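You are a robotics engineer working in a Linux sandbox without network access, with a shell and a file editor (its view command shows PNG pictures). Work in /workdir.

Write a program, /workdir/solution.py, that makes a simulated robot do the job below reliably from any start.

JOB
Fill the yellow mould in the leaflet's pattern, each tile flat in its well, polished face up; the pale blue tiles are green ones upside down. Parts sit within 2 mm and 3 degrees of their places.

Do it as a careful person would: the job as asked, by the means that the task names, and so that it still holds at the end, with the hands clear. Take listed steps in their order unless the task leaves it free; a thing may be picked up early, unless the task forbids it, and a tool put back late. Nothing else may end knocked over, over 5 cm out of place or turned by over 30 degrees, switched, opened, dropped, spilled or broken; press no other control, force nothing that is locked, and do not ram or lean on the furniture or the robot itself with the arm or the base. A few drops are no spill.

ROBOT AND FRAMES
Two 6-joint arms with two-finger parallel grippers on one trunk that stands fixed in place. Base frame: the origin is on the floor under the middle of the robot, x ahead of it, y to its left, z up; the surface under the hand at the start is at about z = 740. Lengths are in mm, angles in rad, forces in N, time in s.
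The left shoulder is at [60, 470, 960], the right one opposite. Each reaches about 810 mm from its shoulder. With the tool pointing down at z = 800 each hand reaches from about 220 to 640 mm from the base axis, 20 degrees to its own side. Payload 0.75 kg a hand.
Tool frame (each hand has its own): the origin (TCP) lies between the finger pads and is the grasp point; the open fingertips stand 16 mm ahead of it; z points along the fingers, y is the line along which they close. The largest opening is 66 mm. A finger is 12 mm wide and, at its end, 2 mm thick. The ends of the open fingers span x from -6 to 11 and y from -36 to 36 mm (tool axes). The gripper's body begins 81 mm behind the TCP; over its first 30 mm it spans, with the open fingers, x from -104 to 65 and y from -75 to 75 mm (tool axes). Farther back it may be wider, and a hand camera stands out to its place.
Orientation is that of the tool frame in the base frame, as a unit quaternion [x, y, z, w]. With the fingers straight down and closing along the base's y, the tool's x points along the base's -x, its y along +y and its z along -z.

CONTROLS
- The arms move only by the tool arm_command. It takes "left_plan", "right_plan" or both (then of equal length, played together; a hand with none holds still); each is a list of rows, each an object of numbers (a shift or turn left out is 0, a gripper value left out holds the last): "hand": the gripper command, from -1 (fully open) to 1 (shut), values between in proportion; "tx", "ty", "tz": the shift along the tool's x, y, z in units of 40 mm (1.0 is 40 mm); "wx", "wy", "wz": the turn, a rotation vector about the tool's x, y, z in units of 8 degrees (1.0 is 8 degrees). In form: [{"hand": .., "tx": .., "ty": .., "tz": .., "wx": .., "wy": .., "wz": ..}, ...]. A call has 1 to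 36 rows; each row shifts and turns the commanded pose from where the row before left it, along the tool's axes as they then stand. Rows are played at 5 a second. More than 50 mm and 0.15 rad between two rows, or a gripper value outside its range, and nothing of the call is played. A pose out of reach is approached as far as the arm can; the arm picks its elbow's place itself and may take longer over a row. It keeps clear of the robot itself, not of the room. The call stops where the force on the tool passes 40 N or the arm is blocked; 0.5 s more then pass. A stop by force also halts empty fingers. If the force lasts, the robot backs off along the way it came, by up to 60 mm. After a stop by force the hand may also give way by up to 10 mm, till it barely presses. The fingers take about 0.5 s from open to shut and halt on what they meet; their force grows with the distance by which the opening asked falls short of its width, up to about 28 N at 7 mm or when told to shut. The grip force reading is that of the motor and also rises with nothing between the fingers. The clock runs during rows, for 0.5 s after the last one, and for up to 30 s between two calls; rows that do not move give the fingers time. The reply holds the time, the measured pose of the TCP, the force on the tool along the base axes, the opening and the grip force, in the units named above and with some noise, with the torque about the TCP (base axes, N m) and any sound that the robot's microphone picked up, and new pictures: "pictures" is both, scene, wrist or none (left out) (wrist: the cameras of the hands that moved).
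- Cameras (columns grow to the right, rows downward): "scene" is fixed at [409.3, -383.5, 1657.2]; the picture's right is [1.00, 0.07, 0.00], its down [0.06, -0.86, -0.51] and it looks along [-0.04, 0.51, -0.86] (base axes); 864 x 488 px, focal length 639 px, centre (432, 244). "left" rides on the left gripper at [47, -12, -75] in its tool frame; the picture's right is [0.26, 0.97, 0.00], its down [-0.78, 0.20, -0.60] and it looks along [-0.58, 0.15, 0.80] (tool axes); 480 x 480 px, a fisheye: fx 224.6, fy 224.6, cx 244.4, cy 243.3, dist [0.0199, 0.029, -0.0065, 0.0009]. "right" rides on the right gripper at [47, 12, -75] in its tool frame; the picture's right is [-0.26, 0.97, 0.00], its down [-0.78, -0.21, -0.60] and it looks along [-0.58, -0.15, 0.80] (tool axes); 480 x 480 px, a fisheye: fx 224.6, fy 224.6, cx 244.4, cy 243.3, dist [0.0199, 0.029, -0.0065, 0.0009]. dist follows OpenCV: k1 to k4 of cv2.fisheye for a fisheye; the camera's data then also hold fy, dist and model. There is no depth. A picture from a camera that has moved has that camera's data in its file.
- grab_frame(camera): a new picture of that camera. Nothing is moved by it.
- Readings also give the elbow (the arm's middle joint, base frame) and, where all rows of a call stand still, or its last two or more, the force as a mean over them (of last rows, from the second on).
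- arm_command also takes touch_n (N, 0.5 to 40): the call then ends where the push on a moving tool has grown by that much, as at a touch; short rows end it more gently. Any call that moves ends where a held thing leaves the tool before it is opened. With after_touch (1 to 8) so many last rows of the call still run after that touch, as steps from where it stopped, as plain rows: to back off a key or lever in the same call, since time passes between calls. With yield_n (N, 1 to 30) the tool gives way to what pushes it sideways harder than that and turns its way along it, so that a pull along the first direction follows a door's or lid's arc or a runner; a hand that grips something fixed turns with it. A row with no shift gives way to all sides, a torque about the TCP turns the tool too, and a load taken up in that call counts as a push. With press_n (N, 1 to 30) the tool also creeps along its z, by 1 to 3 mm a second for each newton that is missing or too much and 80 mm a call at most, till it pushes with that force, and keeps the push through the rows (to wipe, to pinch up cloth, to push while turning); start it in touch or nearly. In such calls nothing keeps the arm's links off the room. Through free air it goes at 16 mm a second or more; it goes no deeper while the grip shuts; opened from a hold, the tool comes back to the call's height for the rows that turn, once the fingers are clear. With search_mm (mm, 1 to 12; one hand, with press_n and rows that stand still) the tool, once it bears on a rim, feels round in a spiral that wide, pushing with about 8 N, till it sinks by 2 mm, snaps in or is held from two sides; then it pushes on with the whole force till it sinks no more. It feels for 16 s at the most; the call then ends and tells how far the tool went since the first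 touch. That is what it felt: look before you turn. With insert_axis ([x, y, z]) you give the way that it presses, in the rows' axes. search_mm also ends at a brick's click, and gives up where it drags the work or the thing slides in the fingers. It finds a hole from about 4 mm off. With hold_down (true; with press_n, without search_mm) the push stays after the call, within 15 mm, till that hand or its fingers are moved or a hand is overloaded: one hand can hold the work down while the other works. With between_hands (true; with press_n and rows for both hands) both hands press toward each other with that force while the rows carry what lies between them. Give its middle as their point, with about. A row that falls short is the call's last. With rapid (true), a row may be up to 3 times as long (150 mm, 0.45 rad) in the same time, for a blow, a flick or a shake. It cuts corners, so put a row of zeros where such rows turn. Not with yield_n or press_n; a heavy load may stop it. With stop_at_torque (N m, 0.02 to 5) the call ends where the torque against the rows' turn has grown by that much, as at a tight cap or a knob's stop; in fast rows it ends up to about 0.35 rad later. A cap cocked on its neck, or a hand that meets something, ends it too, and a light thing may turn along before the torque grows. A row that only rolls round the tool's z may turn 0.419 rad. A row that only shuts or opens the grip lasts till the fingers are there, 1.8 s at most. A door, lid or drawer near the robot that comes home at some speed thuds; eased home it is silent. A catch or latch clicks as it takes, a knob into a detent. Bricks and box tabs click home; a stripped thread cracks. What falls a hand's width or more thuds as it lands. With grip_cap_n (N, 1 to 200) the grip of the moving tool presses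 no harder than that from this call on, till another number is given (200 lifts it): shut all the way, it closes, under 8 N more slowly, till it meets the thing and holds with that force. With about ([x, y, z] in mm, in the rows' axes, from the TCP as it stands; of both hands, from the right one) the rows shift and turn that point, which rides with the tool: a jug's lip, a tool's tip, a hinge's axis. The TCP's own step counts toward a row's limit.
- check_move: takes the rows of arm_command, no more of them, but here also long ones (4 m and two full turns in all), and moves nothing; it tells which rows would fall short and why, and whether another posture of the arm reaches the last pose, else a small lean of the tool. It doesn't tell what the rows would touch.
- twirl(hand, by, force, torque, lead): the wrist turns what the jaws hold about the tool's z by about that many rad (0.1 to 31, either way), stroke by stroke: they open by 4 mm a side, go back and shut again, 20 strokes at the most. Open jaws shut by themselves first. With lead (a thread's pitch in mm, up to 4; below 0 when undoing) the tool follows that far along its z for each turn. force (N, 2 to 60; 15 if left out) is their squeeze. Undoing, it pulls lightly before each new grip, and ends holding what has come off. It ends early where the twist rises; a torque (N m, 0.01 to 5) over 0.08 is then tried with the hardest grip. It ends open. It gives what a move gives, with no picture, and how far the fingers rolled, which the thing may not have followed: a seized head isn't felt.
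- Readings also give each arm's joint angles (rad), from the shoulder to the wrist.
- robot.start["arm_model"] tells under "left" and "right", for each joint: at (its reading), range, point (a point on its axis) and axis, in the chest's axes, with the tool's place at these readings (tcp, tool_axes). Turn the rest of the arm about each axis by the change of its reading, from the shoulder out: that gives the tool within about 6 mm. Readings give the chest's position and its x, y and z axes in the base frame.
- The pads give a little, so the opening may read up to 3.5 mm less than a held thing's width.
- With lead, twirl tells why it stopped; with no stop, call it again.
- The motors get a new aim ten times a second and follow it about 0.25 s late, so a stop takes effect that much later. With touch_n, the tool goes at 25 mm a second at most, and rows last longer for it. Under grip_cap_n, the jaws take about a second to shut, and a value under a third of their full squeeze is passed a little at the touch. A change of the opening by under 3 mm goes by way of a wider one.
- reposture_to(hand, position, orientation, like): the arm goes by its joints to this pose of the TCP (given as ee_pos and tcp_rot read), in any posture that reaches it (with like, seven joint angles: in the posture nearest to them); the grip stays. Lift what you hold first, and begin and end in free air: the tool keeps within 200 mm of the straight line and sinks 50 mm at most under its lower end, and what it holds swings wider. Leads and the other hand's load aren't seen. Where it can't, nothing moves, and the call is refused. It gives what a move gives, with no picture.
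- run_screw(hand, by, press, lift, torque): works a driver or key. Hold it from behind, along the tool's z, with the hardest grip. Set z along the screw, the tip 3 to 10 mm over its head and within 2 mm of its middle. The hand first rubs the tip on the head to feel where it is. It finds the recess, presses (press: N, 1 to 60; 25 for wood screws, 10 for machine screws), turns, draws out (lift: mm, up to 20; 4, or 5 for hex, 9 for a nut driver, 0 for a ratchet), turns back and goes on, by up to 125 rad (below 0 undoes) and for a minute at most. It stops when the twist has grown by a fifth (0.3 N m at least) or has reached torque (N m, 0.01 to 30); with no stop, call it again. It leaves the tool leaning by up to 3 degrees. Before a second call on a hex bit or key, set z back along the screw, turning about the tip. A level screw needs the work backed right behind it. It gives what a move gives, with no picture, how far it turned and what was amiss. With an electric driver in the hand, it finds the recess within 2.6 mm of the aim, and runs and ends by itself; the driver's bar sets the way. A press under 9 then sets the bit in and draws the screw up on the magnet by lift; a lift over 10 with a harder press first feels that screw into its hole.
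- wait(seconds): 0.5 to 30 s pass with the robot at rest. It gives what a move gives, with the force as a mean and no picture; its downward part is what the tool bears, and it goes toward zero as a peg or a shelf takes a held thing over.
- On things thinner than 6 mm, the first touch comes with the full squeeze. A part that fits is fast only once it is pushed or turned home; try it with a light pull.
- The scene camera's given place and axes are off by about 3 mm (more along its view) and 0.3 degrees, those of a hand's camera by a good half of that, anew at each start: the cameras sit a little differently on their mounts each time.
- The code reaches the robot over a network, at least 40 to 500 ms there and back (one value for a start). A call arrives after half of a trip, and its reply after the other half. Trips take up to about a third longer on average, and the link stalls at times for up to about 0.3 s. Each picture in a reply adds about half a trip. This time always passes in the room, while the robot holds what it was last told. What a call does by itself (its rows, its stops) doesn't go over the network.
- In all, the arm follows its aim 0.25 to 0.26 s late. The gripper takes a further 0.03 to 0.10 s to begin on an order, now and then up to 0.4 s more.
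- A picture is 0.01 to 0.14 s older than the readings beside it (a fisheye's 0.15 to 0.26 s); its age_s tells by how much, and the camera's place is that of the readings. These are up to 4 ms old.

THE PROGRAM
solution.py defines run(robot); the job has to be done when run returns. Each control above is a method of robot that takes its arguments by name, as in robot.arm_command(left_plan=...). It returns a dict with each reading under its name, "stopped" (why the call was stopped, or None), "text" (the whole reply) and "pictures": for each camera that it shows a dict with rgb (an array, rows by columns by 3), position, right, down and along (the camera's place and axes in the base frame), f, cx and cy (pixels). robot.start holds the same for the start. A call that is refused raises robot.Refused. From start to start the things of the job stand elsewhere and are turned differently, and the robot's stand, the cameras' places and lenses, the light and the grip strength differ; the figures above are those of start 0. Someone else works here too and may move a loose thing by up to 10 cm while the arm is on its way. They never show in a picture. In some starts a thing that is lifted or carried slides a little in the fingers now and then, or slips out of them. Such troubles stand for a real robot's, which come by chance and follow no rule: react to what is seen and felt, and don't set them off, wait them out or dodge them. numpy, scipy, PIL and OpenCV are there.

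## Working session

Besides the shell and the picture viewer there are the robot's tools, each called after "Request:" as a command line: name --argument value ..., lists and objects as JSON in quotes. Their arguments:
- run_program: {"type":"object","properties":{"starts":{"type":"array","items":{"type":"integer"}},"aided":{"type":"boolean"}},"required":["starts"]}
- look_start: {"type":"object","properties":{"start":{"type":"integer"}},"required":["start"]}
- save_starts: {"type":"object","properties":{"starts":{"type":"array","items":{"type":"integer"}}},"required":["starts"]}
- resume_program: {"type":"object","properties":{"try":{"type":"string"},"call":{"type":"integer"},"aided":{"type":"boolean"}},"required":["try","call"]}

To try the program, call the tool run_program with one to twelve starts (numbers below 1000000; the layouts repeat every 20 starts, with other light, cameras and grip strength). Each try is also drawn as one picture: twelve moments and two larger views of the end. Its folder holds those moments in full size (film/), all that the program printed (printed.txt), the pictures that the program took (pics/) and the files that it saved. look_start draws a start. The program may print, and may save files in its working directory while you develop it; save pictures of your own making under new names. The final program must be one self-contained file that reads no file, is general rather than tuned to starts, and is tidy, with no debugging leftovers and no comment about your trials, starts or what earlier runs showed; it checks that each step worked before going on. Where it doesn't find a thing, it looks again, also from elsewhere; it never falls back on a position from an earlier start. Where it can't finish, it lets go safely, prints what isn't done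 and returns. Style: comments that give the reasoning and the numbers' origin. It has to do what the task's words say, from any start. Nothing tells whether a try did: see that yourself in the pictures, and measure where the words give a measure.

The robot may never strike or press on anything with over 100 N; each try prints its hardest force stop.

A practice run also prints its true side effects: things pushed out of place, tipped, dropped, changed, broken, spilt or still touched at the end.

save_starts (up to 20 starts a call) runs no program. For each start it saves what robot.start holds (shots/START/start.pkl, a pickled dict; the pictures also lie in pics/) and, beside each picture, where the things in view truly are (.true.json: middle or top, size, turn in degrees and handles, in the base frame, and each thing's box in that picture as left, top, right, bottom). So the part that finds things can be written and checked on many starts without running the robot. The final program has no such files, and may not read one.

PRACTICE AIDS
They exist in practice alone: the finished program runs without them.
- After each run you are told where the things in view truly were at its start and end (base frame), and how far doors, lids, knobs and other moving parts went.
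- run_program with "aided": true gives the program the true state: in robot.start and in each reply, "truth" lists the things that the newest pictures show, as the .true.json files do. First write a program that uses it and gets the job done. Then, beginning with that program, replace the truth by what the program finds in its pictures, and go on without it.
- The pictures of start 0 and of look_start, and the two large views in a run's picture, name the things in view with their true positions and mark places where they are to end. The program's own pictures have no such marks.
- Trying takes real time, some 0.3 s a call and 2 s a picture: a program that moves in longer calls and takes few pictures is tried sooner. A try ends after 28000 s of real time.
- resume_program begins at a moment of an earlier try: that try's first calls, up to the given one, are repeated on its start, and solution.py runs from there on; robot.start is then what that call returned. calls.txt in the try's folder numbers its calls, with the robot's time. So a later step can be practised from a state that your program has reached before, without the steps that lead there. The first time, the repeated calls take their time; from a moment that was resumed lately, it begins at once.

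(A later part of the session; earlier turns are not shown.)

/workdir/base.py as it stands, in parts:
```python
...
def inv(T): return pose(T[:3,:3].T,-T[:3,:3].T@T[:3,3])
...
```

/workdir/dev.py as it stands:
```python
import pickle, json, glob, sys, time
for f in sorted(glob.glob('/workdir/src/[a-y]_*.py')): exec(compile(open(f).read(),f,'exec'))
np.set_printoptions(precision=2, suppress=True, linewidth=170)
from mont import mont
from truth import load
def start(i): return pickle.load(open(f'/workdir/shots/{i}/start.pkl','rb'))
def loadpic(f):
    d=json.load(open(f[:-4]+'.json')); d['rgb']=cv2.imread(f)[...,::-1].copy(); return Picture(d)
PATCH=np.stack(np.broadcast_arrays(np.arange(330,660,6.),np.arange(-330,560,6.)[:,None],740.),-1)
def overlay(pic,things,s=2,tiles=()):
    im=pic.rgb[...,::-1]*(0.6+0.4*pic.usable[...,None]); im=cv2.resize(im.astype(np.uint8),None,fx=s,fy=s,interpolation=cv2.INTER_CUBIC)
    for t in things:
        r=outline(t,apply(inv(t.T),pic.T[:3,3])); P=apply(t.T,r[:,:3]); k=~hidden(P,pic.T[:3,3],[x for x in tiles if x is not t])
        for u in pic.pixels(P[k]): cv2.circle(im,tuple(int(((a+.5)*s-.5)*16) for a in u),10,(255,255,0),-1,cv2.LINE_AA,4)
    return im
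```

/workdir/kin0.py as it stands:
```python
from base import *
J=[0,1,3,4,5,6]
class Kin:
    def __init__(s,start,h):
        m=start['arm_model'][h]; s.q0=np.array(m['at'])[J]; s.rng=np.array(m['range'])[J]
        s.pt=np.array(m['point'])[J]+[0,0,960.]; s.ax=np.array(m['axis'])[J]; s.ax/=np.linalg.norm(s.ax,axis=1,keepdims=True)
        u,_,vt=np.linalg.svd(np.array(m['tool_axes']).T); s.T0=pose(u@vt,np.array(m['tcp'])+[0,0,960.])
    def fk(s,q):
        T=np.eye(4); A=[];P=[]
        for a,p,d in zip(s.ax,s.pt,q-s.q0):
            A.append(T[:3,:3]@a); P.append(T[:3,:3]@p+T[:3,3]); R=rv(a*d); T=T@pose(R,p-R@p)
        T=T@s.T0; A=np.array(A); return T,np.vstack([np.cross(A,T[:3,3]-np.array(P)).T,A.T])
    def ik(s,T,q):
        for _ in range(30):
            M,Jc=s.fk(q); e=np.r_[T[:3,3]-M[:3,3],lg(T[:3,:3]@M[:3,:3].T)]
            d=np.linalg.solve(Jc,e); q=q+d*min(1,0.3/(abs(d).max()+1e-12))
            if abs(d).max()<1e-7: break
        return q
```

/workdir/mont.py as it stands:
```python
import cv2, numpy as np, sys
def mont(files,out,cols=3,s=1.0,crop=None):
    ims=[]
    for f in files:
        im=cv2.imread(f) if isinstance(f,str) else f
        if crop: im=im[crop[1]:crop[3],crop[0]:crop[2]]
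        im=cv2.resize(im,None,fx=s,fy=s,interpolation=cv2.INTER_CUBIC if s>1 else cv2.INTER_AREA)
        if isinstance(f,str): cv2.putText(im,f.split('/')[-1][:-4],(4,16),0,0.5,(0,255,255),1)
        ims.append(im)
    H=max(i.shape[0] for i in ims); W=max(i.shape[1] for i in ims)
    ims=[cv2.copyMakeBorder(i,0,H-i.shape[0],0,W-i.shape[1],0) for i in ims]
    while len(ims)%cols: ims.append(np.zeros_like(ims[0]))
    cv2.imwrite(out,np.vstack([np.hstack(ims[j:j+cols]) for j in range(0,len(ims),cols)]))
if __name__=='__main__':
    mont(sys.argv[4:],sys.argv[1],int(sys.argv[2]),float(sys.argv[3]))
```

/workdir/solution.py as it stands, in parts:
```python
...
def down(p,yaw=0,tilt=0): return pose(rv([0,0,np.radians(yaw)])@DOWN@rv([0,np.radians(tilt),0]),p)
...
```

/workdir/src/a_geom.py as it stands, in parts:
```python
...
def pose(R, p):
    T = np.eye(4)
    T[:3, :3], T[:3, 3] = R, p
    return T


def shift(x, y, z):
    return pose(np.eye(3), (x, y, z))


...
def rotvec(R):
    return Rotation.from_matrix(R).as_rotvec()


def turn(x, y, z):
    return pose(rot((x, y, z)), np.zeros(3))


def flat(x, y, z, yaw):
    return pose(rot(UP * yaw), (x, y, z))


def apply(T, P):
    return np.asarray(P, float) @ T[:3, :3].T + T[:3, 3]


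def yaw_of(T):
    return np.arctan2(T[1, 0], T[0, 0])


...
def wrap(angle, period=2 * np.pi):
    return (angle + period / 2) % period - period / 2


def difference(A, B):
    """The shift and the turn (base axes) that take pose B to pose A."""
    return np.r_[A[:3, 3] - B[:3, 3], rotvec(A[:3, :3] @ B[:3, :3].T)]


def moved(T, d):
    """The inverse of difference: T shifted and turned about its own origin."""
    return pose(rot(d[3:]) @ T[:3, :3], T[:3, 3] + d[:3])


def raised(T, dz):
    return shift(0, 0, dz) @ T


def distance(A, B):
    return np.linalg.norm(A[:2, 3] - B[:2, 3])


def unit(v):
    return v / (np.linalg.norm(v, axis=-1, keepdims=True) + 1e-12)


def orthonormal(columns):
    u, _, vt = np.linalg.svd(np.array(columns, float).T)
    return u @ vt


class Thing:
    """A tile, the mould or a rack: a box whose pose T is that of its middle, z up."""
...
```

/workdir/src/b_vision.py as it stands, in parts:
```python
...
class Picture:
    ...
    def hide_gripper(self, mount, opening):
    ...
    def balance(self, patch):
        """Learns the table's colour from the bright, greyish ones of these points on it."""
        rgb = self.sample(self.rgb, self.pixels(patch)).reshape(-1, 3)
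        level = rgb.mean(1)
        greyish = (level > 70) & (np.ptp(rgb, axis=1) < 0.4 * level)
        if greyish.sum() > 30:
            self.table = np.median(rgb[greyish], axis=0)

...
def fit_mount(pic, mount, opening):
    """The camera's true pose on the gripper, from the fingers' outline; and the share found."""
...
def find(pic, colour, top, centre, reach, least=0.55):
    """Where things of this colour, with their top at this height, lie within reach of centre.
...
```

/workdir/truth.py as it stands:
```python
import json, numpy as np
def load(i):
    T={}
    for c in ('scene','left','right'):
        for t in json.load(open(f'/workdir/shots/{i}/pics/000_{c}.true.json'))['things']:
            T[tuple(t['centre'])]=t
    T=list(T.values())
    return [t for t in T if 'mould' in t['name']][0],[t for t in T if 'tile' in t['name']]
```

View /workdir/v/a.png

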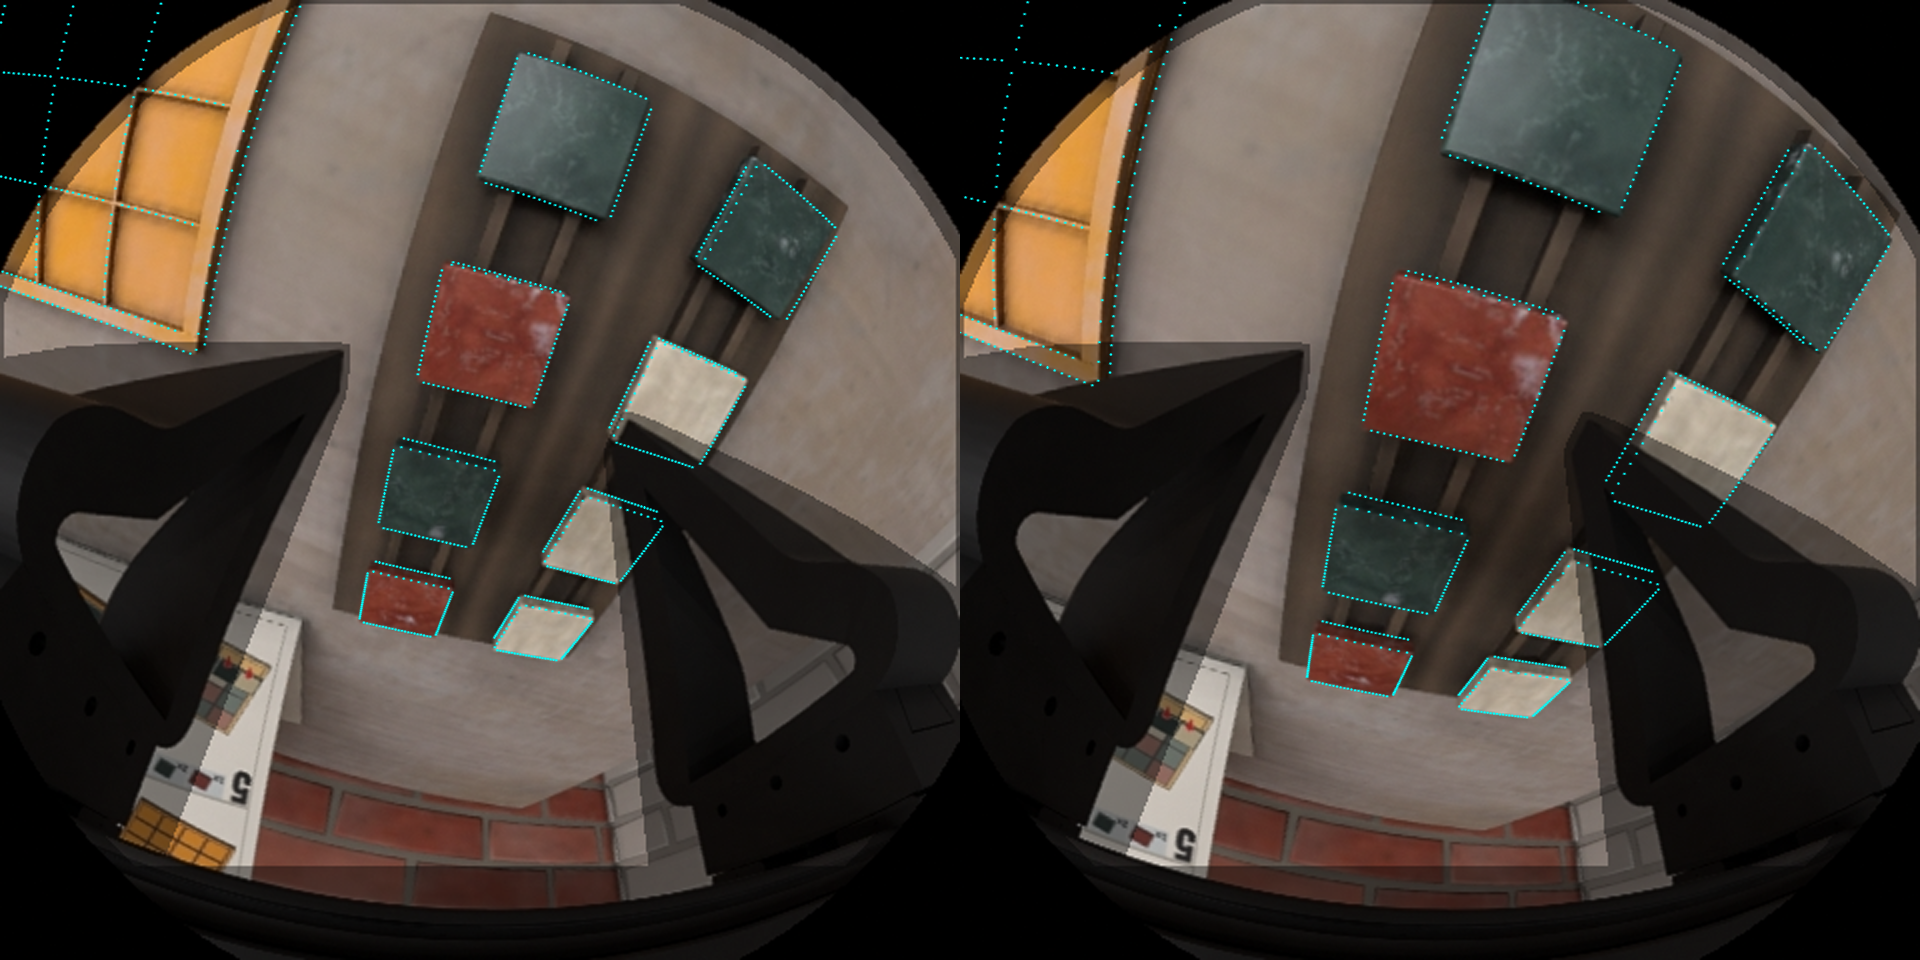

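View /workdir/v/b.png

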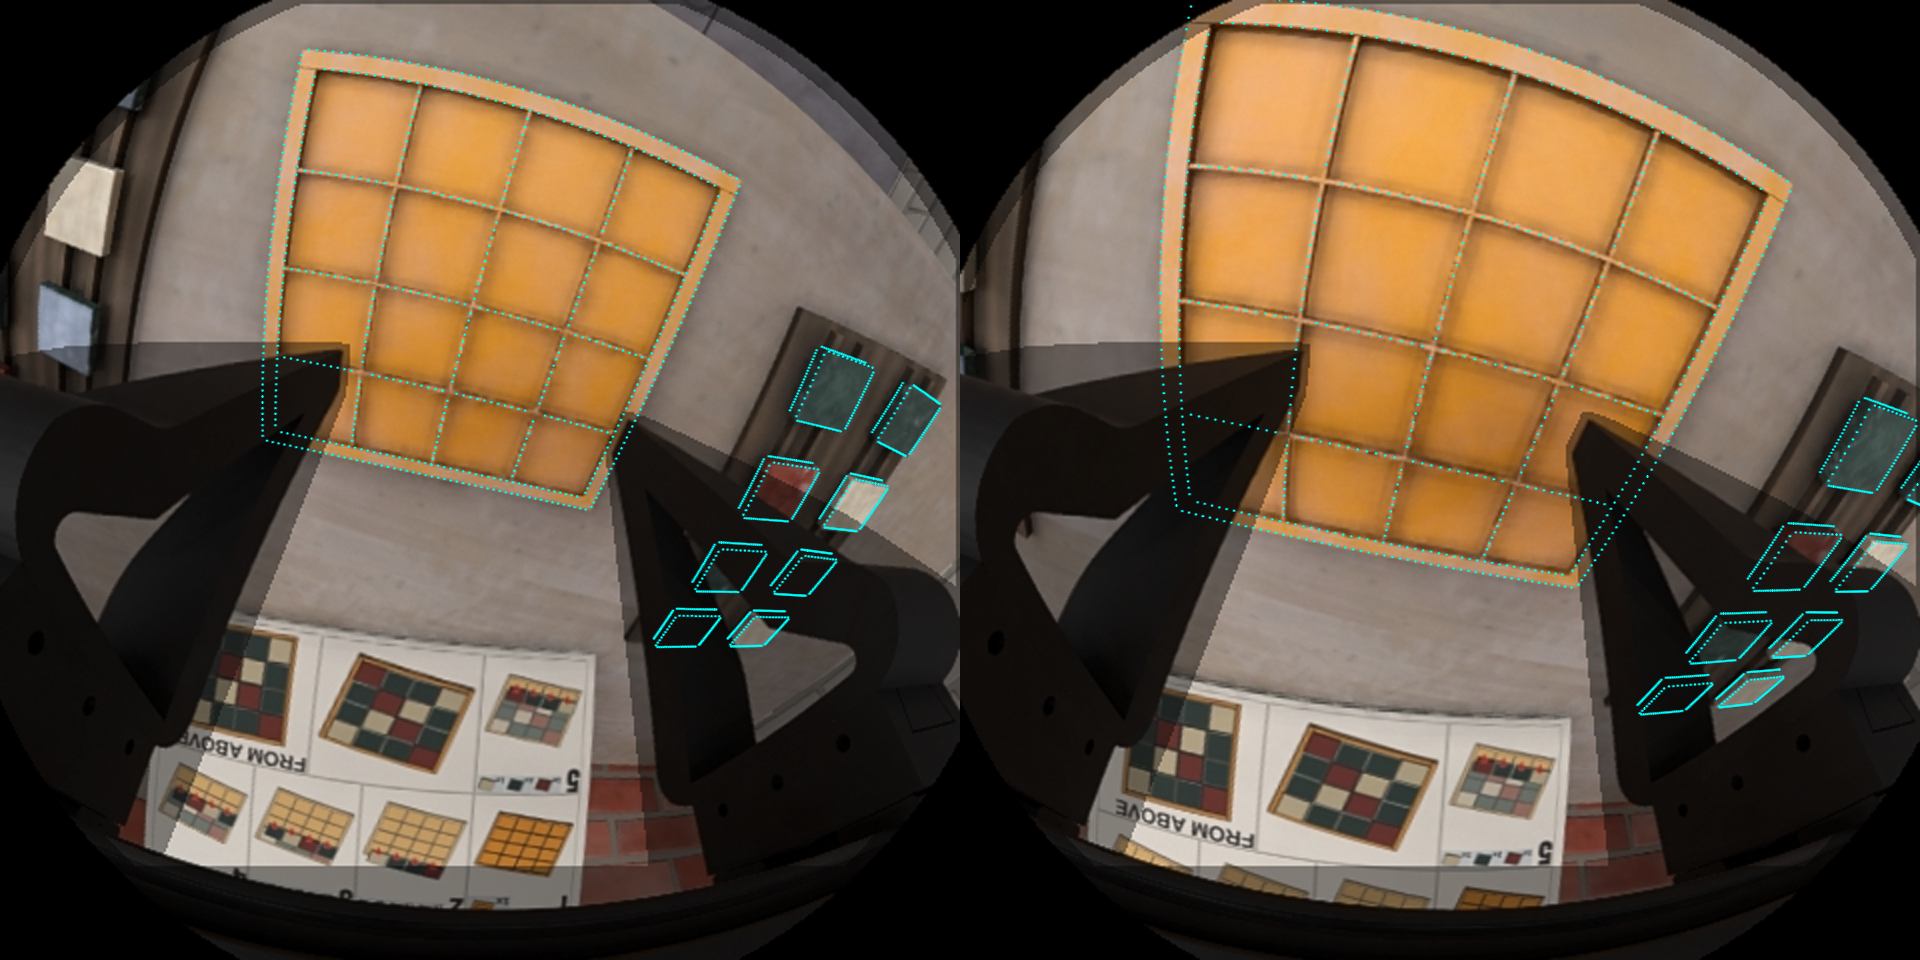

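```bash
cd /workdir && cat > t14.py <<'EOF'
from dev import *
from kin0 import Kin
st=start(0)
print(st['arm_model'].keys()); print(st['arm_model']['left'])
for h in('left','right'):
    k=Kin(st,h); q=np.zeros(6)
    T=np.eye(4)
    for a,p,d in zip(k.ax,k.pt,q-k.q0):
        print(T[:3,:3]@a, T[:3,:3]@p+T[:3,3]); R=rot(a*d); T=T@pose(R,p-R@p)
    print(T@k.T0)
for i in range(20):
    st=start(i); m,ts=load(i); o=f'{i} '
    for h in('left','right'):
        p=Picture(st['pictures'][h]); M=pose(orthonormal(st['arm_model'][h]['tool_axes']),st[h+'_ee_pos']); X0=inv(M)@p.T; R0=p.T.copy()
        X,sh=fit_mount(p,X0,st[h+'_gripper_width']); p.T=M@X; p.hide_gripper(X,66); p.balance(PATCH)
        mould=Thing('mould',flat(*m['centre'],m['yaw']*DEG))
        f=find(p,'mould',748,m['centre'][:2],60,.3)
        if not f: o+=' | none'; continue
        p.T=flat(*m['centre'],m['yaw']*DEG)@inv(flat(f[0][1],f[0][2],744,m['yaw']*DEG+wrap(f[0][3]-m['yaw']*DEG,np.pi/2)))@p.T
        sh=fit(p,np.r_[15,15,8,[3*DEG]*3],{mould:np.zeros(6)},(),(10,6,4,2.5,1.5,1.5))
        e=difference(p.T@inv(X),M); o+=f' | {f[0][0]:.2f} {e[:3].round(1)} {(e[3:]/DEG).round(1)} {np.nanmean(sh[mould]):.2f}'
    print(o)
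EOF
python3 t14.py 2>&1 | grep -v Warn
```

```text
dict_keys(['left', 'right'])
{'at': [0.89727, 0.25552, 0.0, 1.27618, 0.00209, 1.63206, 0.89413], 'range': [[-3.05433, 3.05433], [-1.81514, 1.22173], [0.0, 0.0], [0.03491, 3.10669], [-3.05433, 3.05433], [-1.8326, 2.19911], [-3.05433, 3.05433]], 'point': [[60.0, 470.0, -48.0], [60.0, 470.0, 0.0], [60.0, 470.0, 0.0], [143.2, 365.7, 275.2], [267.9, 209.5, 283.0], [330.2, 131.4, 286.9], [328.6, 133.1, 182.2]], 'axis': [[0.0, 0.0, -1.0], [0.7816, 0.6238, 0.0], [0.0, 0.0, 0.0], [0.7816, 0.6238, 0.0], [-0.6233, 0.781, -0.039], [0.7816, 0.6237, -0.0022], [0.0156, -0.016, 0.9998]], 'slides': [False, False, False, False, False, False, False], 'tcp': [327.2, 134.6, 87.2], 'tool_axes': [[-0.9999, 0.0023, 0.0148], [0.0025, 0.9999, 0.016], [-0.0148, 0.016, -0.9998]]}
[ 0.  0. -1.] [ 60. 470. 912.]
[-0.  1.  0.] [ 60. 470. 960.]
[-0.  1. -0.] [ 119.53  469.97 1259.99]
[-0.  0. -1.] [ 119.55  470.   1460.01]
[ 0.  1. -0.] [ 119.56  469.97 1559.99]
[-0.  0. -1.] [ 119.56  470.01 1664.72]
[[   1.      0.     -0.    119.49]
 [  -0.      1.      0.    469.99]
 [   0.     -0.      1.   1759.74]
 [   0.      0.      0.      1.  ]]
[0. 0. 1.] [  60.  -470.   911.9]
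[-0.  1.  0.] [  60. -470.  960.]
[-0.  1. -0.] [ 119.55 -469.98 1260.02]
[-0.  0.  1.] [ 119.6  -470.02 1460.01]
[-0.  1.  0.] [ 119.57 -470.   1559.96]
[0. 0. 1.] [ 119.48 -469.97 1664.69]
[[   1.     -0.     -0.    119.39]
 [   0.      1.      0.   -470.03]
 [   0.     -0.      1.   1759.71]
 [   0.      0.      0.      1.  ]]
0  | 0.89 [-1.8  2.6 -3.4] [ 1.9 -0.3  1. ] 0.99 | 0.62 [-5.3  3.  -6.6] [ 1.1 -0.3 -1. ] 0.95
1  | 0.91 [-1.8 -7.5 -1.5] [-1.6 -0.1  1.9] 0.98 | 0.51 [  4.4 -15.    2.7] [-1.1  3.2  2.7] 0.96
2  | 0.86 [-5.8 -0.9 -2.3] [-1.1  1.4  0.3] 1.00 | 0.47 [-3.2 10.8 -3.7] [-1.5  1.5  0.1] 0.97
3  | 0.75 [-2.1  0.3 -5.2] [ 1.7 -1.7  3.5] 0.97 | 0.50 [ 57.5 -11.3   2.7] [-3.2  1.7  3.1] 0.93
4  | 0.77 [-8.4  1.4  2.9] [-4.9  3.8  0.1] 0.98 | 0.55 [-11.3   6.7   2.1] [ 2.4 -0.6 -1.9] 0.97
5  | 0.71 [ 1.9  1.8 -6.1] [ 2.  -2.6 -2.3] 0.75 | 0.55 [-1.8  1.6 -5.2] [-0.8 -0.6 -0.5] 1.00
6  | 0.74 [-2.7  7.3 -0.3] [ 1.9 -1.9 -2.1] 0.97 | 0.49 [ 8.3  3.7 -3.6] [-3.5 -1.2 -1.9] 1.00
7  | 0.90 [0.5 4.1 2.2] [-0.5  1.7  5.6] 1.00 | 0.53 [-4.3  4.1  1.5] [-1.3 -0.1 -3.8] 0.98
8  | 0.79 [ 0.4 -2.9  0.1] [ 0.7 -2.2  0.7] 1.00 | 0.57 [ 9.9 -3.5 -5.7] [-4.1 -3.7  1.8] 1.00
9  | 0.82 [ 2.5  7.5 -2.4] [ 3.6 -2.  -0.1] 0.99 | 0.44 [-0.5 44.4 -1.3] [ 1.2  0.3 -4.5] 1.00
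10  | 0.84 [-7.  -4.5 -2.1] [-1.8 -0.6  1.2] 0.99 | 0.44 [20.6 -7.8 -2.6] [-1.4  1.7  4. ] 0.95
11  | 0.84 [ 4.3 -1.8 -1.1] [ 2.6 -2.6 -1.4] 1.00 | 0.67 [-0.9 -3.4 -2.7] [-0.8  1.1 -3.1] 0.73
12  | 0.76 [-5.2 -7.9 -3.6] [-1.3  0.7  1.6] 0.94 | 0.57 [  2.  -14.3  -2.6] [-0.2  1.6 -2.8] 0.84
13  | 0.66 [-1.9 -0.8  0.4] [-2.3  2.3  3.4] 0.98 | 0.44 [ 4.  28.5 -1.6] [0.8 0.8 2.2] 0.98
14  | 0.69 [-0.9 -1.8 -3.3] [ 1.7 -3.  -1.5] 1.00 | 0.60 [  3.5  -3.2 -14.7] [1.2 1.3 0.4] 1.00
15  | 0.88 [-1.4  3.1  1.9] [-0.9  1.3  1.8] 0.99 | 0.56 [-18.   -9.    5.3] [-1.1 -1.6 -2.8] 0.81
16  | 0.75 [ 2.  -0.5 -1.3] [ 1.9 -2.8 -3.3] 1.00 | 0.61 [-6.6  0.3 -6.1] [ 1.1  0.6 -3.3] 1.00
17  | 0.91 [ 0.3  4.4 -0.2] [1.1 0.6 1.4] 0.99 | 0.58 [ 18.5 -10.3   0.9] [-3.7  1.4 -3.1] 0.84
18  | 0.89 [-0.2  0.7  0.5] [-1.1  1.7 -3. ] 1.00 | 0.66 [-1.8  5.1 -4.7] [ 0.2 -2.4  2. ] 0.99
19  | 0.87 [-3.4 -3.6 -0.6] [-1.1 -1.9 -4.3] 0.99 | 0.62 [-0.4 -6.1 -4.2] [ 2.7  1.7 -5.2] 0.88
```

```bash
cd /workdir && cat > src/c_arm.py <<'EOF'


# ---------------------------------------------------------------- arms

# Link lengths from the arm model. Its third joint is fixed; the others are waist, shoulder,
# elbow, forearm roll, wrist pitch and wrist roll.
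JOINTS = [0, 1, 3, 4, 5, 6]
UPPER_ARM = np.array([59.55, 0.0, 300.0])
FOREARM, HAND = 300.0, 199.75
DOWN = np.diag([-1.0, 1.0, -1.0, 1.0])   # fingers down, closing along y
OPEN, SHUT = -1.0, 1.0

# How far each joint stays behind its command (rad) when it runs down and when it runs up:
# first guesses, which every longer move corrects.
LAG = np.array([[-6, -15, -9, -6, -3, -7], [6, 9, 10, 6, 3, 7]]) * 1e-3


class Blocked(Exception):
    """A move was stopped by a force, or the arm couldn't follow it."""


class Arm:
    """One arm with its camera. Poses are true ones: the reading plus what pictures have shown."""

    def __init__(self, robot, name):
        self.robot, self.name = robot, name
        model = robot.start["arm_model"][name]
        self.shoulder = np.add(model["point"][1], robot.start["chest position"])
        self.side = np.sign(self.shoulder[1])
        self.sign = np.where([1, 0, 0, 1, 0, 1], np.sign(model["axis"][0][2]), 1)
        self.limits = np.array(model["range"])[JOINTS]
        self.lag = LAG.copy()
        self.fixes, self.latest = [], None
        self.held = self.grasp = None      # the tile in the fingers, and its pose in the tool frame
        self.grip = OPEN
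        self.read(robot.start)
        self.aim = self.sign * np.array(model["at"])[JOINTS]   # the joints as commanded
        pic = Picture(robot.start["pictures"][name])
        tool = pose(orthonormal(model["tool_axes"]), self.reading[:3, 3])
        self.mount, _ = fit_mount(pic, inv(tool) @ pic.T, self.opening)
        self.table = pic.table

    def read(self, reply):
        self.reply = reply
        self.q = self.sign * np.array(reply[self.name + "_joint angles"])[JOINTS]
        self.reading = pose(Rotation.from_quat(reply[self.name + "_tcp_rot"]).as_matrix(),
                            reply[self.name + "_ee_pos"])
        self.opening = reply[self.name + "_gripper_width"]

    def forward(self, q):
        """The tool's pose at these joint angles, and its change with each of them."""
        links = (0 * UP, UPPER_ARM, FOREARM * UP, 0 * UP, 0 * UP, HAND * UP)
        R, p, axes, points = np.eye(3), self.shoulder, [], []
        for angle, axis, link in zip(q, np.eye(3)[[2, 1, 1, 2, 1, 2]], links):
            axes.append(R @ axis)
            points.append(p)
            R = R @ rot(axis * angle)
            p = p + R @ link
        return pose(R, p), np.c_[np.cross(axes, p - np.array(points)), axes].T

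    def stretch(self, T):
        """Distance from the shoulder to the wrist; 606 mm is the straight arm."""
        return np.linalg.norm(T[:3, 3] - HAND * T[:3, 2] - self.shoulder)

    def solutions(self, T):
        """The joint angles for a pose, with the wrist bent one way and the other."""
        wrist = T[:3, 3] - HAND * T[:3, 2] - self.shoulder
        upper, crank = np.linalg.norm(UPPER_ARM), np.arctan2(UPPER_ARM[0], UPPER_ARM[2])
        cosine = (wrist @ wrist - upper ** 2 - FOREARM ** 2) / (2 * upper * FOREARM)
        bend = np.arccos(np.clip(cosine, -1, 0.995))
        waist = np.arctan2(wrist[1], wrist[0])
        lift = np.arctan2(np.hypot(*wrist[:2]), wrist[2]) - crank - np.arctan2(
            FOREARM * np.sin(bend), upper + FOREARM * np.cos(bend))
        M = rot((0, -lift - crank - bend, 0)) @ rot(-UP * waist) @ T[:3, :3]
        return [np.array([waist, lift, crank + bend, np.arctan2(s * M[1, 2], s * M[0, 2]),
                          s * np.arccos(np.clip(M[2, 2], -1, 1)),
                          np.arctan2(s * M[2, 1], -s * M[2, 0])]) for s in (1, -1)]

    def inverse(self, T, near):
        return min((near + wrap(q - near) for q in self.solutions(T)),
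                   key=lambda q: abs(q - near).sum())

    def room(self, q):
        """How far the joint nearest to its limit is from it."""
        return min((q - self.limits[:, 0]).min(), (self.limits[:, 1] - q).min())

    # The true pose differs from the reading by offsets in the joints and in the tool's mounting,
    # and by some sag. A Gaussian process over the fixes that pictures gave predicts it.

    def offset_terms(self, q):
        T, J = self.forward(q)
        tool = np.kron(np.eye(2), T[:3, :3]) * ([3.0] * 3 + [2.5 * DEG] * 3)
        return np.c_[J * 0.8 * DEG, tool]

    @staticmethod
    def likeness(a, b):
        return np.exp(-((a - b) ** 2 * (3, 3, 3, 1, 1, 0.3)).sum())

    def note_fix(self, T, doubt):
        """Takes in a true pose of the tool, found against a thing that is known to doubt mm."""
        offset = difference(T, self.reading)
        noise = np.array([doubt, doubt, 0.7, 0.4 * DEG, 0.4 * DEG, doubt * 0.3 * DEG])
        self.fixes = [f for f in self.fixes if self.likeness(f[0], self.q) < 0.97][-60:]
        self.fixes.append((self.q, self.offset_terms(self.q), offset, noise))
        qs, terms, offsets, noises = (np.array(part) for part in zip(*self.fixes))
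        terms = np.vstack(terms)
        alike = np.array([[self.likeness(a, b) for b in qs] for a in qs])
        K = terms @ terms.T + np.kron(alike, np.diag(SAG ** 2)) + np.diag(noises.ravel() ** 2)
        self.weights = np.linalg.solve(K, offsets.ravel()).reshape(-1, 6)
        self.sizes = terms.T @ self.weights.ravel()
        self.latest = None
        self.latest = (self.q, offset - self.offset(self.q))

    def offset(self, q):
        if not self.fixes:
            return np.zeros(6)
        offset = self.offset_terms(q) @ self.sizes
        offset += SAG ** 2 * ([self.likeness(f[0], q) for f in self.fixes] @ self.weights)
        if self.latest is not None:     # near the latest fix, that one holds exactly
            offset += self.likeness(self.latest[0], q) * self.latest[1]
        return offset

    @property
    def pose(self):
        return moved(self.reading, self.offset(self.q))

    def joints_for(self, T, near):
        """The joint readings at which the tool truly has this pose."""
        for _ in range(2):
            near = self.inverse(moved(T, -self.offset(near)), near)
        return near

    def play(self, aims, grip=None, still=0, **options):
        """Moves the command through these joint angles, in rows of at most 45 mm and 0.14 rad."""
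        rows, last = [], self.aim
        self.grip = self.grip if grip is None else grip
        for aim in aims:
            for n in itertools.count(1):
                poses = [self.forward(q)[0] for q in np.linspace(last, aim, n + 1)]
                steps = [np.r_[S[:3, 3] / 40, rotvec(S[:3, :3]) / (8 * DEG)]
                         for S in (inv(A) @ B for A, B in zip(poses, poses[1:]))]
                if all(np.linalg.norm(s[:3]) < 1.2 and np.linalg.norm(s[3:]) < 1.05 for s in steps):
                    break
            rows += steps
            last = aim
        rows = [dict(zip(("tx", "ty", "tz", "wx", "wy", "wz"), map(float, step)), hand=self.grip)
                for step in rows + [np.zeros(6)] * still]
        before = self.q
        for first in range(0, len(rows), 36):
            self.read(self.robot.arm_command(**{self.name + "_plan": rows[first:first + 36]},
                                             **options))
            if self.reply["stopped"]:
                self.aim = self.q.copy()
                raise Blocked(self.reply["stopped"])
        ran = last - (aims[-2] if len(aims) > 1 else self.aim)
        self.aim = last
        for j in np.flatnonzero((abs(self.q - before) > 0.012) & (ran * (self.q - before) > 0)):
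            way = int(ran[j] > 0)
            self.lag[way, j] += 0.5 * (self.aim[j] - self.q[j] - self.lag[way, j])

    def ahead(self, goal, start, aim):
        """The command that makes the joints run from start to goal against their friction."""
        up = goal > start
        lag = np.where(up, np.maximum(self.lag[1], aim - start), np.minimum(self.lag[0], aim - start))
        return np.where(abs(goal - start) > 0.0012, goal + lag, aim)

    def step(self, T, **options):
        """A short, straight move."""
        self.play([self.ahead(self.joints_for(T, self.q), self.q, self.aim)], **options)

    def settle(self, T, within, tries=6):
        """Corrects the pose until it is within (sideways mm, height mm, degrees) of T."""
        for attempt in range(tries + 1):
            miss = difference(T, self.pose)
            sizes = np.linalg.norm(miss[:2]), abs(miss[2]), np.linalg.norm(miss[3:]) / DEG
            if np.all(np.less(sizes, within)):
                return True
            if attempt < tries:
                self.step(T)
        return False

    def postures(self, T):
        """The joint angles, with room to spare, that give this true pose."""
        found = [self.joints_for(T, q) for q in self.solutions(T)]
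        found = [wrap(q) for q in found if self.stretch(T) < MAX_STRETCH]
        return [q for q in found if self.room(q) > 0.1 and abs(q[4]) > 0.2]

    def travel(self, T, height, grip=None):
        """Up to the height, across in a straight line while the joints turn evenly, and down."""
        start = self.pose
        goal = min(self.postures(T) or [wrap(self.joints_for(T, self.q))], key=lambda q: abs(q[3]))
        first = self.joints_for(raised(start, max(0, height - start[2, 3])), self.q)
        final = self.joints_for(raised(T, max(0, height - T[2, 3])), goal)
        a, b = self.forward(first)[0][:3, 3], self.forward(final)[0][:3, 3]
        n = int(max(np.linalg.norm(b - a) / 42, abs(final - first).max() / 0.12)) + 1
        path = [self.q, first] if start[2, 3] < height - 2 else [self.q]
        for share in np.linspace(0, 1, n + 1)[1:]:
            q = first + share * (final - first)
            for _ in range(4):      # waist, shoulder and elbow bring the tool onto the line
                now, J = self.forward(q)
                miss = a + share * (b - a) - now[:3, 3]
                J = J[:3, :3]
                q[:3] += np.linalg.solve(J.T @ J + 900 * np.eye(3), J.T @ miss)
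            path.append(q)
        path += [goal] if T[2, 3] < height - 2 else []
        aims = [q + np.where(q > last, self.lag[1], self.lag[0]) for last, q in zip(path, path[1:])]
        self.play(aims, grip)

    def look(self):
        pic = Picture(self.robot.grab_frame(camera=self.name)["pictures"][self.name])
        pic.T, pic.table = self.pose @ self.mount, self.table
        pic.hide_gripper(self.mount, self.opening)
        return pic


SAG = np.array([1.5] * 3 + [0.5 * DEG] * 3)
MAX_STRETCH = 592.0


def grip_for(opening):
    return 1 - opening / 33.1
EOF
cat > build.py <<'EOF'
import sys,glob
parts=sorted(glob.glob('src/[a-y]_*.py'))+sys.argv[1:]
open('solution.py','w').write(''.join(open(p).read() for p in parts))
EOF
cat > x_log.py <<'EOF'


import pickle, time
np.set_printoptions(precision=1, suppress=True, linewidth=170)
LOG=[]
def rec(tag,arm,pic=None,**kw):
    LOG.append(dict(tag=tag,arm=arm.name,q=arm.q,aim=arm.aim,reading=arm.reading,pose=arm.pose,mount=arm.mount,opening=arm.opening,t=arm.reply['t'],
        rgb=None if pic is None else pic.rgb.astype(np.uint8),cam=None if pic is None else pic.T,table=arm.table,**kw))
def save(): pickle.dump(LOG,open('log.pkl','wb'))
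def fmt(d): return f"{d[:3]} {d[3:]/DEG}"
def truth_things(robot):
    T={tuple(t['centre']):t for t in robot.start['truth']}.values()
    m=[t for t in T if 'mould' in t['name']][0]
    return Thing('mould',flat(*m['centre'],m['yaw']*DEG)),[Thing('tile',flat(*t['centre'],t['yaw']*DEG),t['name'].split()[0]) for t in T if 'tile' in t['name']]
PATCH=np.stack(np.broadcast_arrays(np.arange(330,660,6.),np.arange(-330,560,6.)[:,None],740.),-1)
EOF
cat > e4.py <<'EOF'

def lock(arm,thing,tiles,wide=False,tag=''):
    pic=arm.look(); before=arm.pose
    if wide:
        pic.balance(PATCH); arm.table=pic.table
        f=find(pic,thing.colour,thing.T[2,3]+4,thing.T[:2,3],40 if thing.kind=='mould' else 30,.3)
        if f: pic.T=thing.T@inv(flat(f[0][1],f[0][2],thing.T[2,3],yaw_of(thing.T)+wrap(f[0][3]-yaw_of(thing.T),np.pi/2)))@pic.T
    d={thing:np.zeros(6)}
    if thing.kind=='tile':
        d.update({t:np.r_[1,1,0,0,0,1*DEG] for t in tiles if t is not thing and t is not arm.held and distance(t.T,thing.T)<130})
    if arm.held:
        arm.held.T=pic.T@inv(arm.mount)@arm.grasp
    sh=fit(pic,np.r_[8,8,8,[3*DEG]*3],d,tiles,(10,6,4,2.5,1.5,1.5) if wide else (6,4,2.5,1.5,1.5))
    T=pic.T@inv(arm.mount); arm.note_fix(T,1.0)
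    print(' ',tag,'surprise',fmt(difference(T,before)),'off',fmt(difference(T,arm.reading)),sh[thing])
    rec(tag,arm,pic,thing=thing.T,grasp=arm.grasp)
    if arm.held:
        tile=arm.held; tile.T=T@arm.grasp
        sh=fit(pic,np.zeros(6),{tile:np.r_[2,2,2,[3*DEG]*3]},(),(5,3,2,1.5,1.5))
        g=inv(T)@tile.T; print('     in hand',fmt(difference(g,arm.grasp)),sh[tile]); arm.grasp=g
    return pic
def grasp_pose(T,k,depth,lean=0):
    return T@shift(0,0,4-depth)@turn(0,0,k*np.pi/2)@DOWN@turn(0,lean,0)@shift(*-TIP)
def best_side(arm,T):
    return min(range(4),key=lambda k:abs(arm.solutions(grasp_pose(T,k,3))[0][5]))
def run(robot):
    try: main(robot)
    finally: save()
def main(robot):
    arm=Arm(robot,'left'); mould,tiles=truth_things(robot)
    k=best_side(arm,mould.T); near=mould.T@shift(0,0,0)
    V=grasp_pose(mould.T,k,-120); V[:2,3]+=unit(arm.shoulder[:2]-V[:2,3])*max(0,arm.stretch(V)-570)
    arm.travel(V,860); lock(arm,mould,tiles,True,'survey')
    todo=sorted([t for t in tiles if t.T[1,3]>250],key=lambda t:t.T[0,3])
    wells=sorted([(i,j) for i in range(4) for j in range(4)],key=lambda w:np.linalg.norm(apply(mould.T,[(w[0]-1.5)*51,(w[1]-1.5)*51,0])[:2]-arm.shoulder[:2]))
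    for n,(tile,w) in enumerate(zip(todo[:4],wells)):
        print('tile',n,tile.colour,w)
        k=best_side(arm,tile.T); G=grasp_pose(tile.T,k,3.3)
        arm.travel(raised(G,35),810,OPEN); lock(arm,tile,tiles,True,'hover')
        arm.step(raised(G,6)); print('  step',fmt(difference(arm.pose,raised(G,6))))
        lock(arm,tile,tiles,tag='near')
        t0=arm.reply['t']; ok=arm.settle(G,(2.5,.6,1)); print('  settle',ok,round(arm.reply['t']-t0,1),fmt(difference(arm.pose,G)))
        lock(arm,tile,tiles,tag='at'); print('  at',fmt(difference(arm.pose,G)))
        arm.play([arm.aim],SHUT); print('  shut',arm.opening,arm.reply['left_grasp_force'],fmt(difference(arm.pose,G)))
        arm.held=tile; arm.grasp=inv(arm.pose)@tile.T; arm.grasp[1,3]=0
        y=wrap(yaw_of(arm.grasp),np.pi/2); arm.grasp=pose(rot(-UP*y)@arm.grasp[:3,:3],arm.grasp[:3,3])
        arm.step(raised(G,30)); pic=arm.look(); rec('lifted',arm,pic,grasp=arm.grasp); print('  lifted',arm.opening)
        W=mould.T@shift((w[0]-1.5)*51,(w[1]-1.5)*51,0); k2=best_side(arm,W)
        W=W@turn(0,0,(k2-k)*np.pi/2); W[2,3]=RIB_TOP+4
        arm.travel(raised(W,25)@inv(arm.grasp),810); lock(arm,mould,tiles,True,'over')
        for dz,tol in ((8,(1,1.5,.7)),(2,(.5,1,.6))):
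            t0=arm.reply['t']; P=raised(W,dz)@inv(arm.grasp); ok=arm.settle(P,tol); print('  settle',dz,ok,round(arm.reply['t']-t0,1),fmt(difference(arm.pose,P)))
            lock(arm,mould,tiles,tag=f'dz{dz}'); print('  tile-well',fmt(difference(tile.T,W)))
        arm.step(raised(W,-3)@inv(arm.grasp)); lock(arm,mould,tiles,tag='in'); print('  tile-well',fmt(difference(tile.T,W)),arm.reply['left_ft_force'])
        arm.play([arm.aim],grip_for(53),still=2); arm.held=None; print('  opened',arm.opening)
        arm.step(raised(arm.pose,25)); tile.well=w; mould.filled[w]=tile; tile.T=raised(W,-4)
        pic=lock(arm,mould,tiles,tag='done')
        sh=fit(pic,np.zeros(6),{tile:np.r_[2,2,2,[3*DEG]*3]},(),(5,3,2,1.5,1.5)); print('  final',fmt(difference(tile.T,W)),sh[tile])
    # push the mould
    w=wells[8]; W=mould.T@shift((w[0]-1.5)*51,(w[1]-1.5)*51,0); k=best_side(arm,W); G=grasp_pose(W,k,2.5)
    arm.travel(raised(G,25),800,SHUT); lock(arm,mould,tiles,tag='push0'); arm.settle(raised(G,3),(2,1,1))
    for dz in (0,-2,-4,-6,-8):
        arm.play([arm.joints_for(raised(G,dz),arm.q)+arm.aim-arm.q] if dz==0 else [arm.inverse(raised(arm.forward(arm.aim)[0],-2),arm.aim)],still=2); lock(arm,mould,tiles,tag='floor'); print('  tip z',apply(arm.pose,TIP),arm.reply['left_ft_force'])
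    arm.step(raised(G,0)); A=arm.forward(arm.aim)[0]
    for d in range(10,111,20):
        arm.play([arm.inverse(shift(-d*.8,d*.6,0)@A,arm.aim)],still=2); print('  push',d,arm.pose[:3,3],arm.reply['left_ft_force'])
    arm.step(raised(arm.pose,40)); rec('pushed',arm,arm.look())
EOF
python3 build.py x_log.py e4.py && python3 - <<'EOF'
import sys; sys.path.insert(0,'/workdir')
from dev import *
class R: start=start(0)
for h in('left','right'):
    a=Arm(R,h); T,J=a.forward(a.q); print(difference(T,a.reading), a.solutions(a.reading), a.q)
EOF
```

```text
[ 0.13  0.37  0.21 -0.    0.   -0.  ] [array([-0.9 ,  0.26,  1.28, -0.  ,  1.63, -0.9 ]), array([-0.9 ,  0.26,  1.28,  3.14, -1.63,  2.25])] [-0.9   0.26  1.28 -0.    1.63 -0.89]
[ 0.19 -0.05  0.16  0.    0.    0.  ] [array([ 0.9 ,  0.23,  1.33, -0.  ,  1.61,  0.89]), array([ 0.9 ,  0.23,  1.33,  3.14, -1.61, -2.25])] [0.9  0.23 1.33 0.   1.61 0.89]
```

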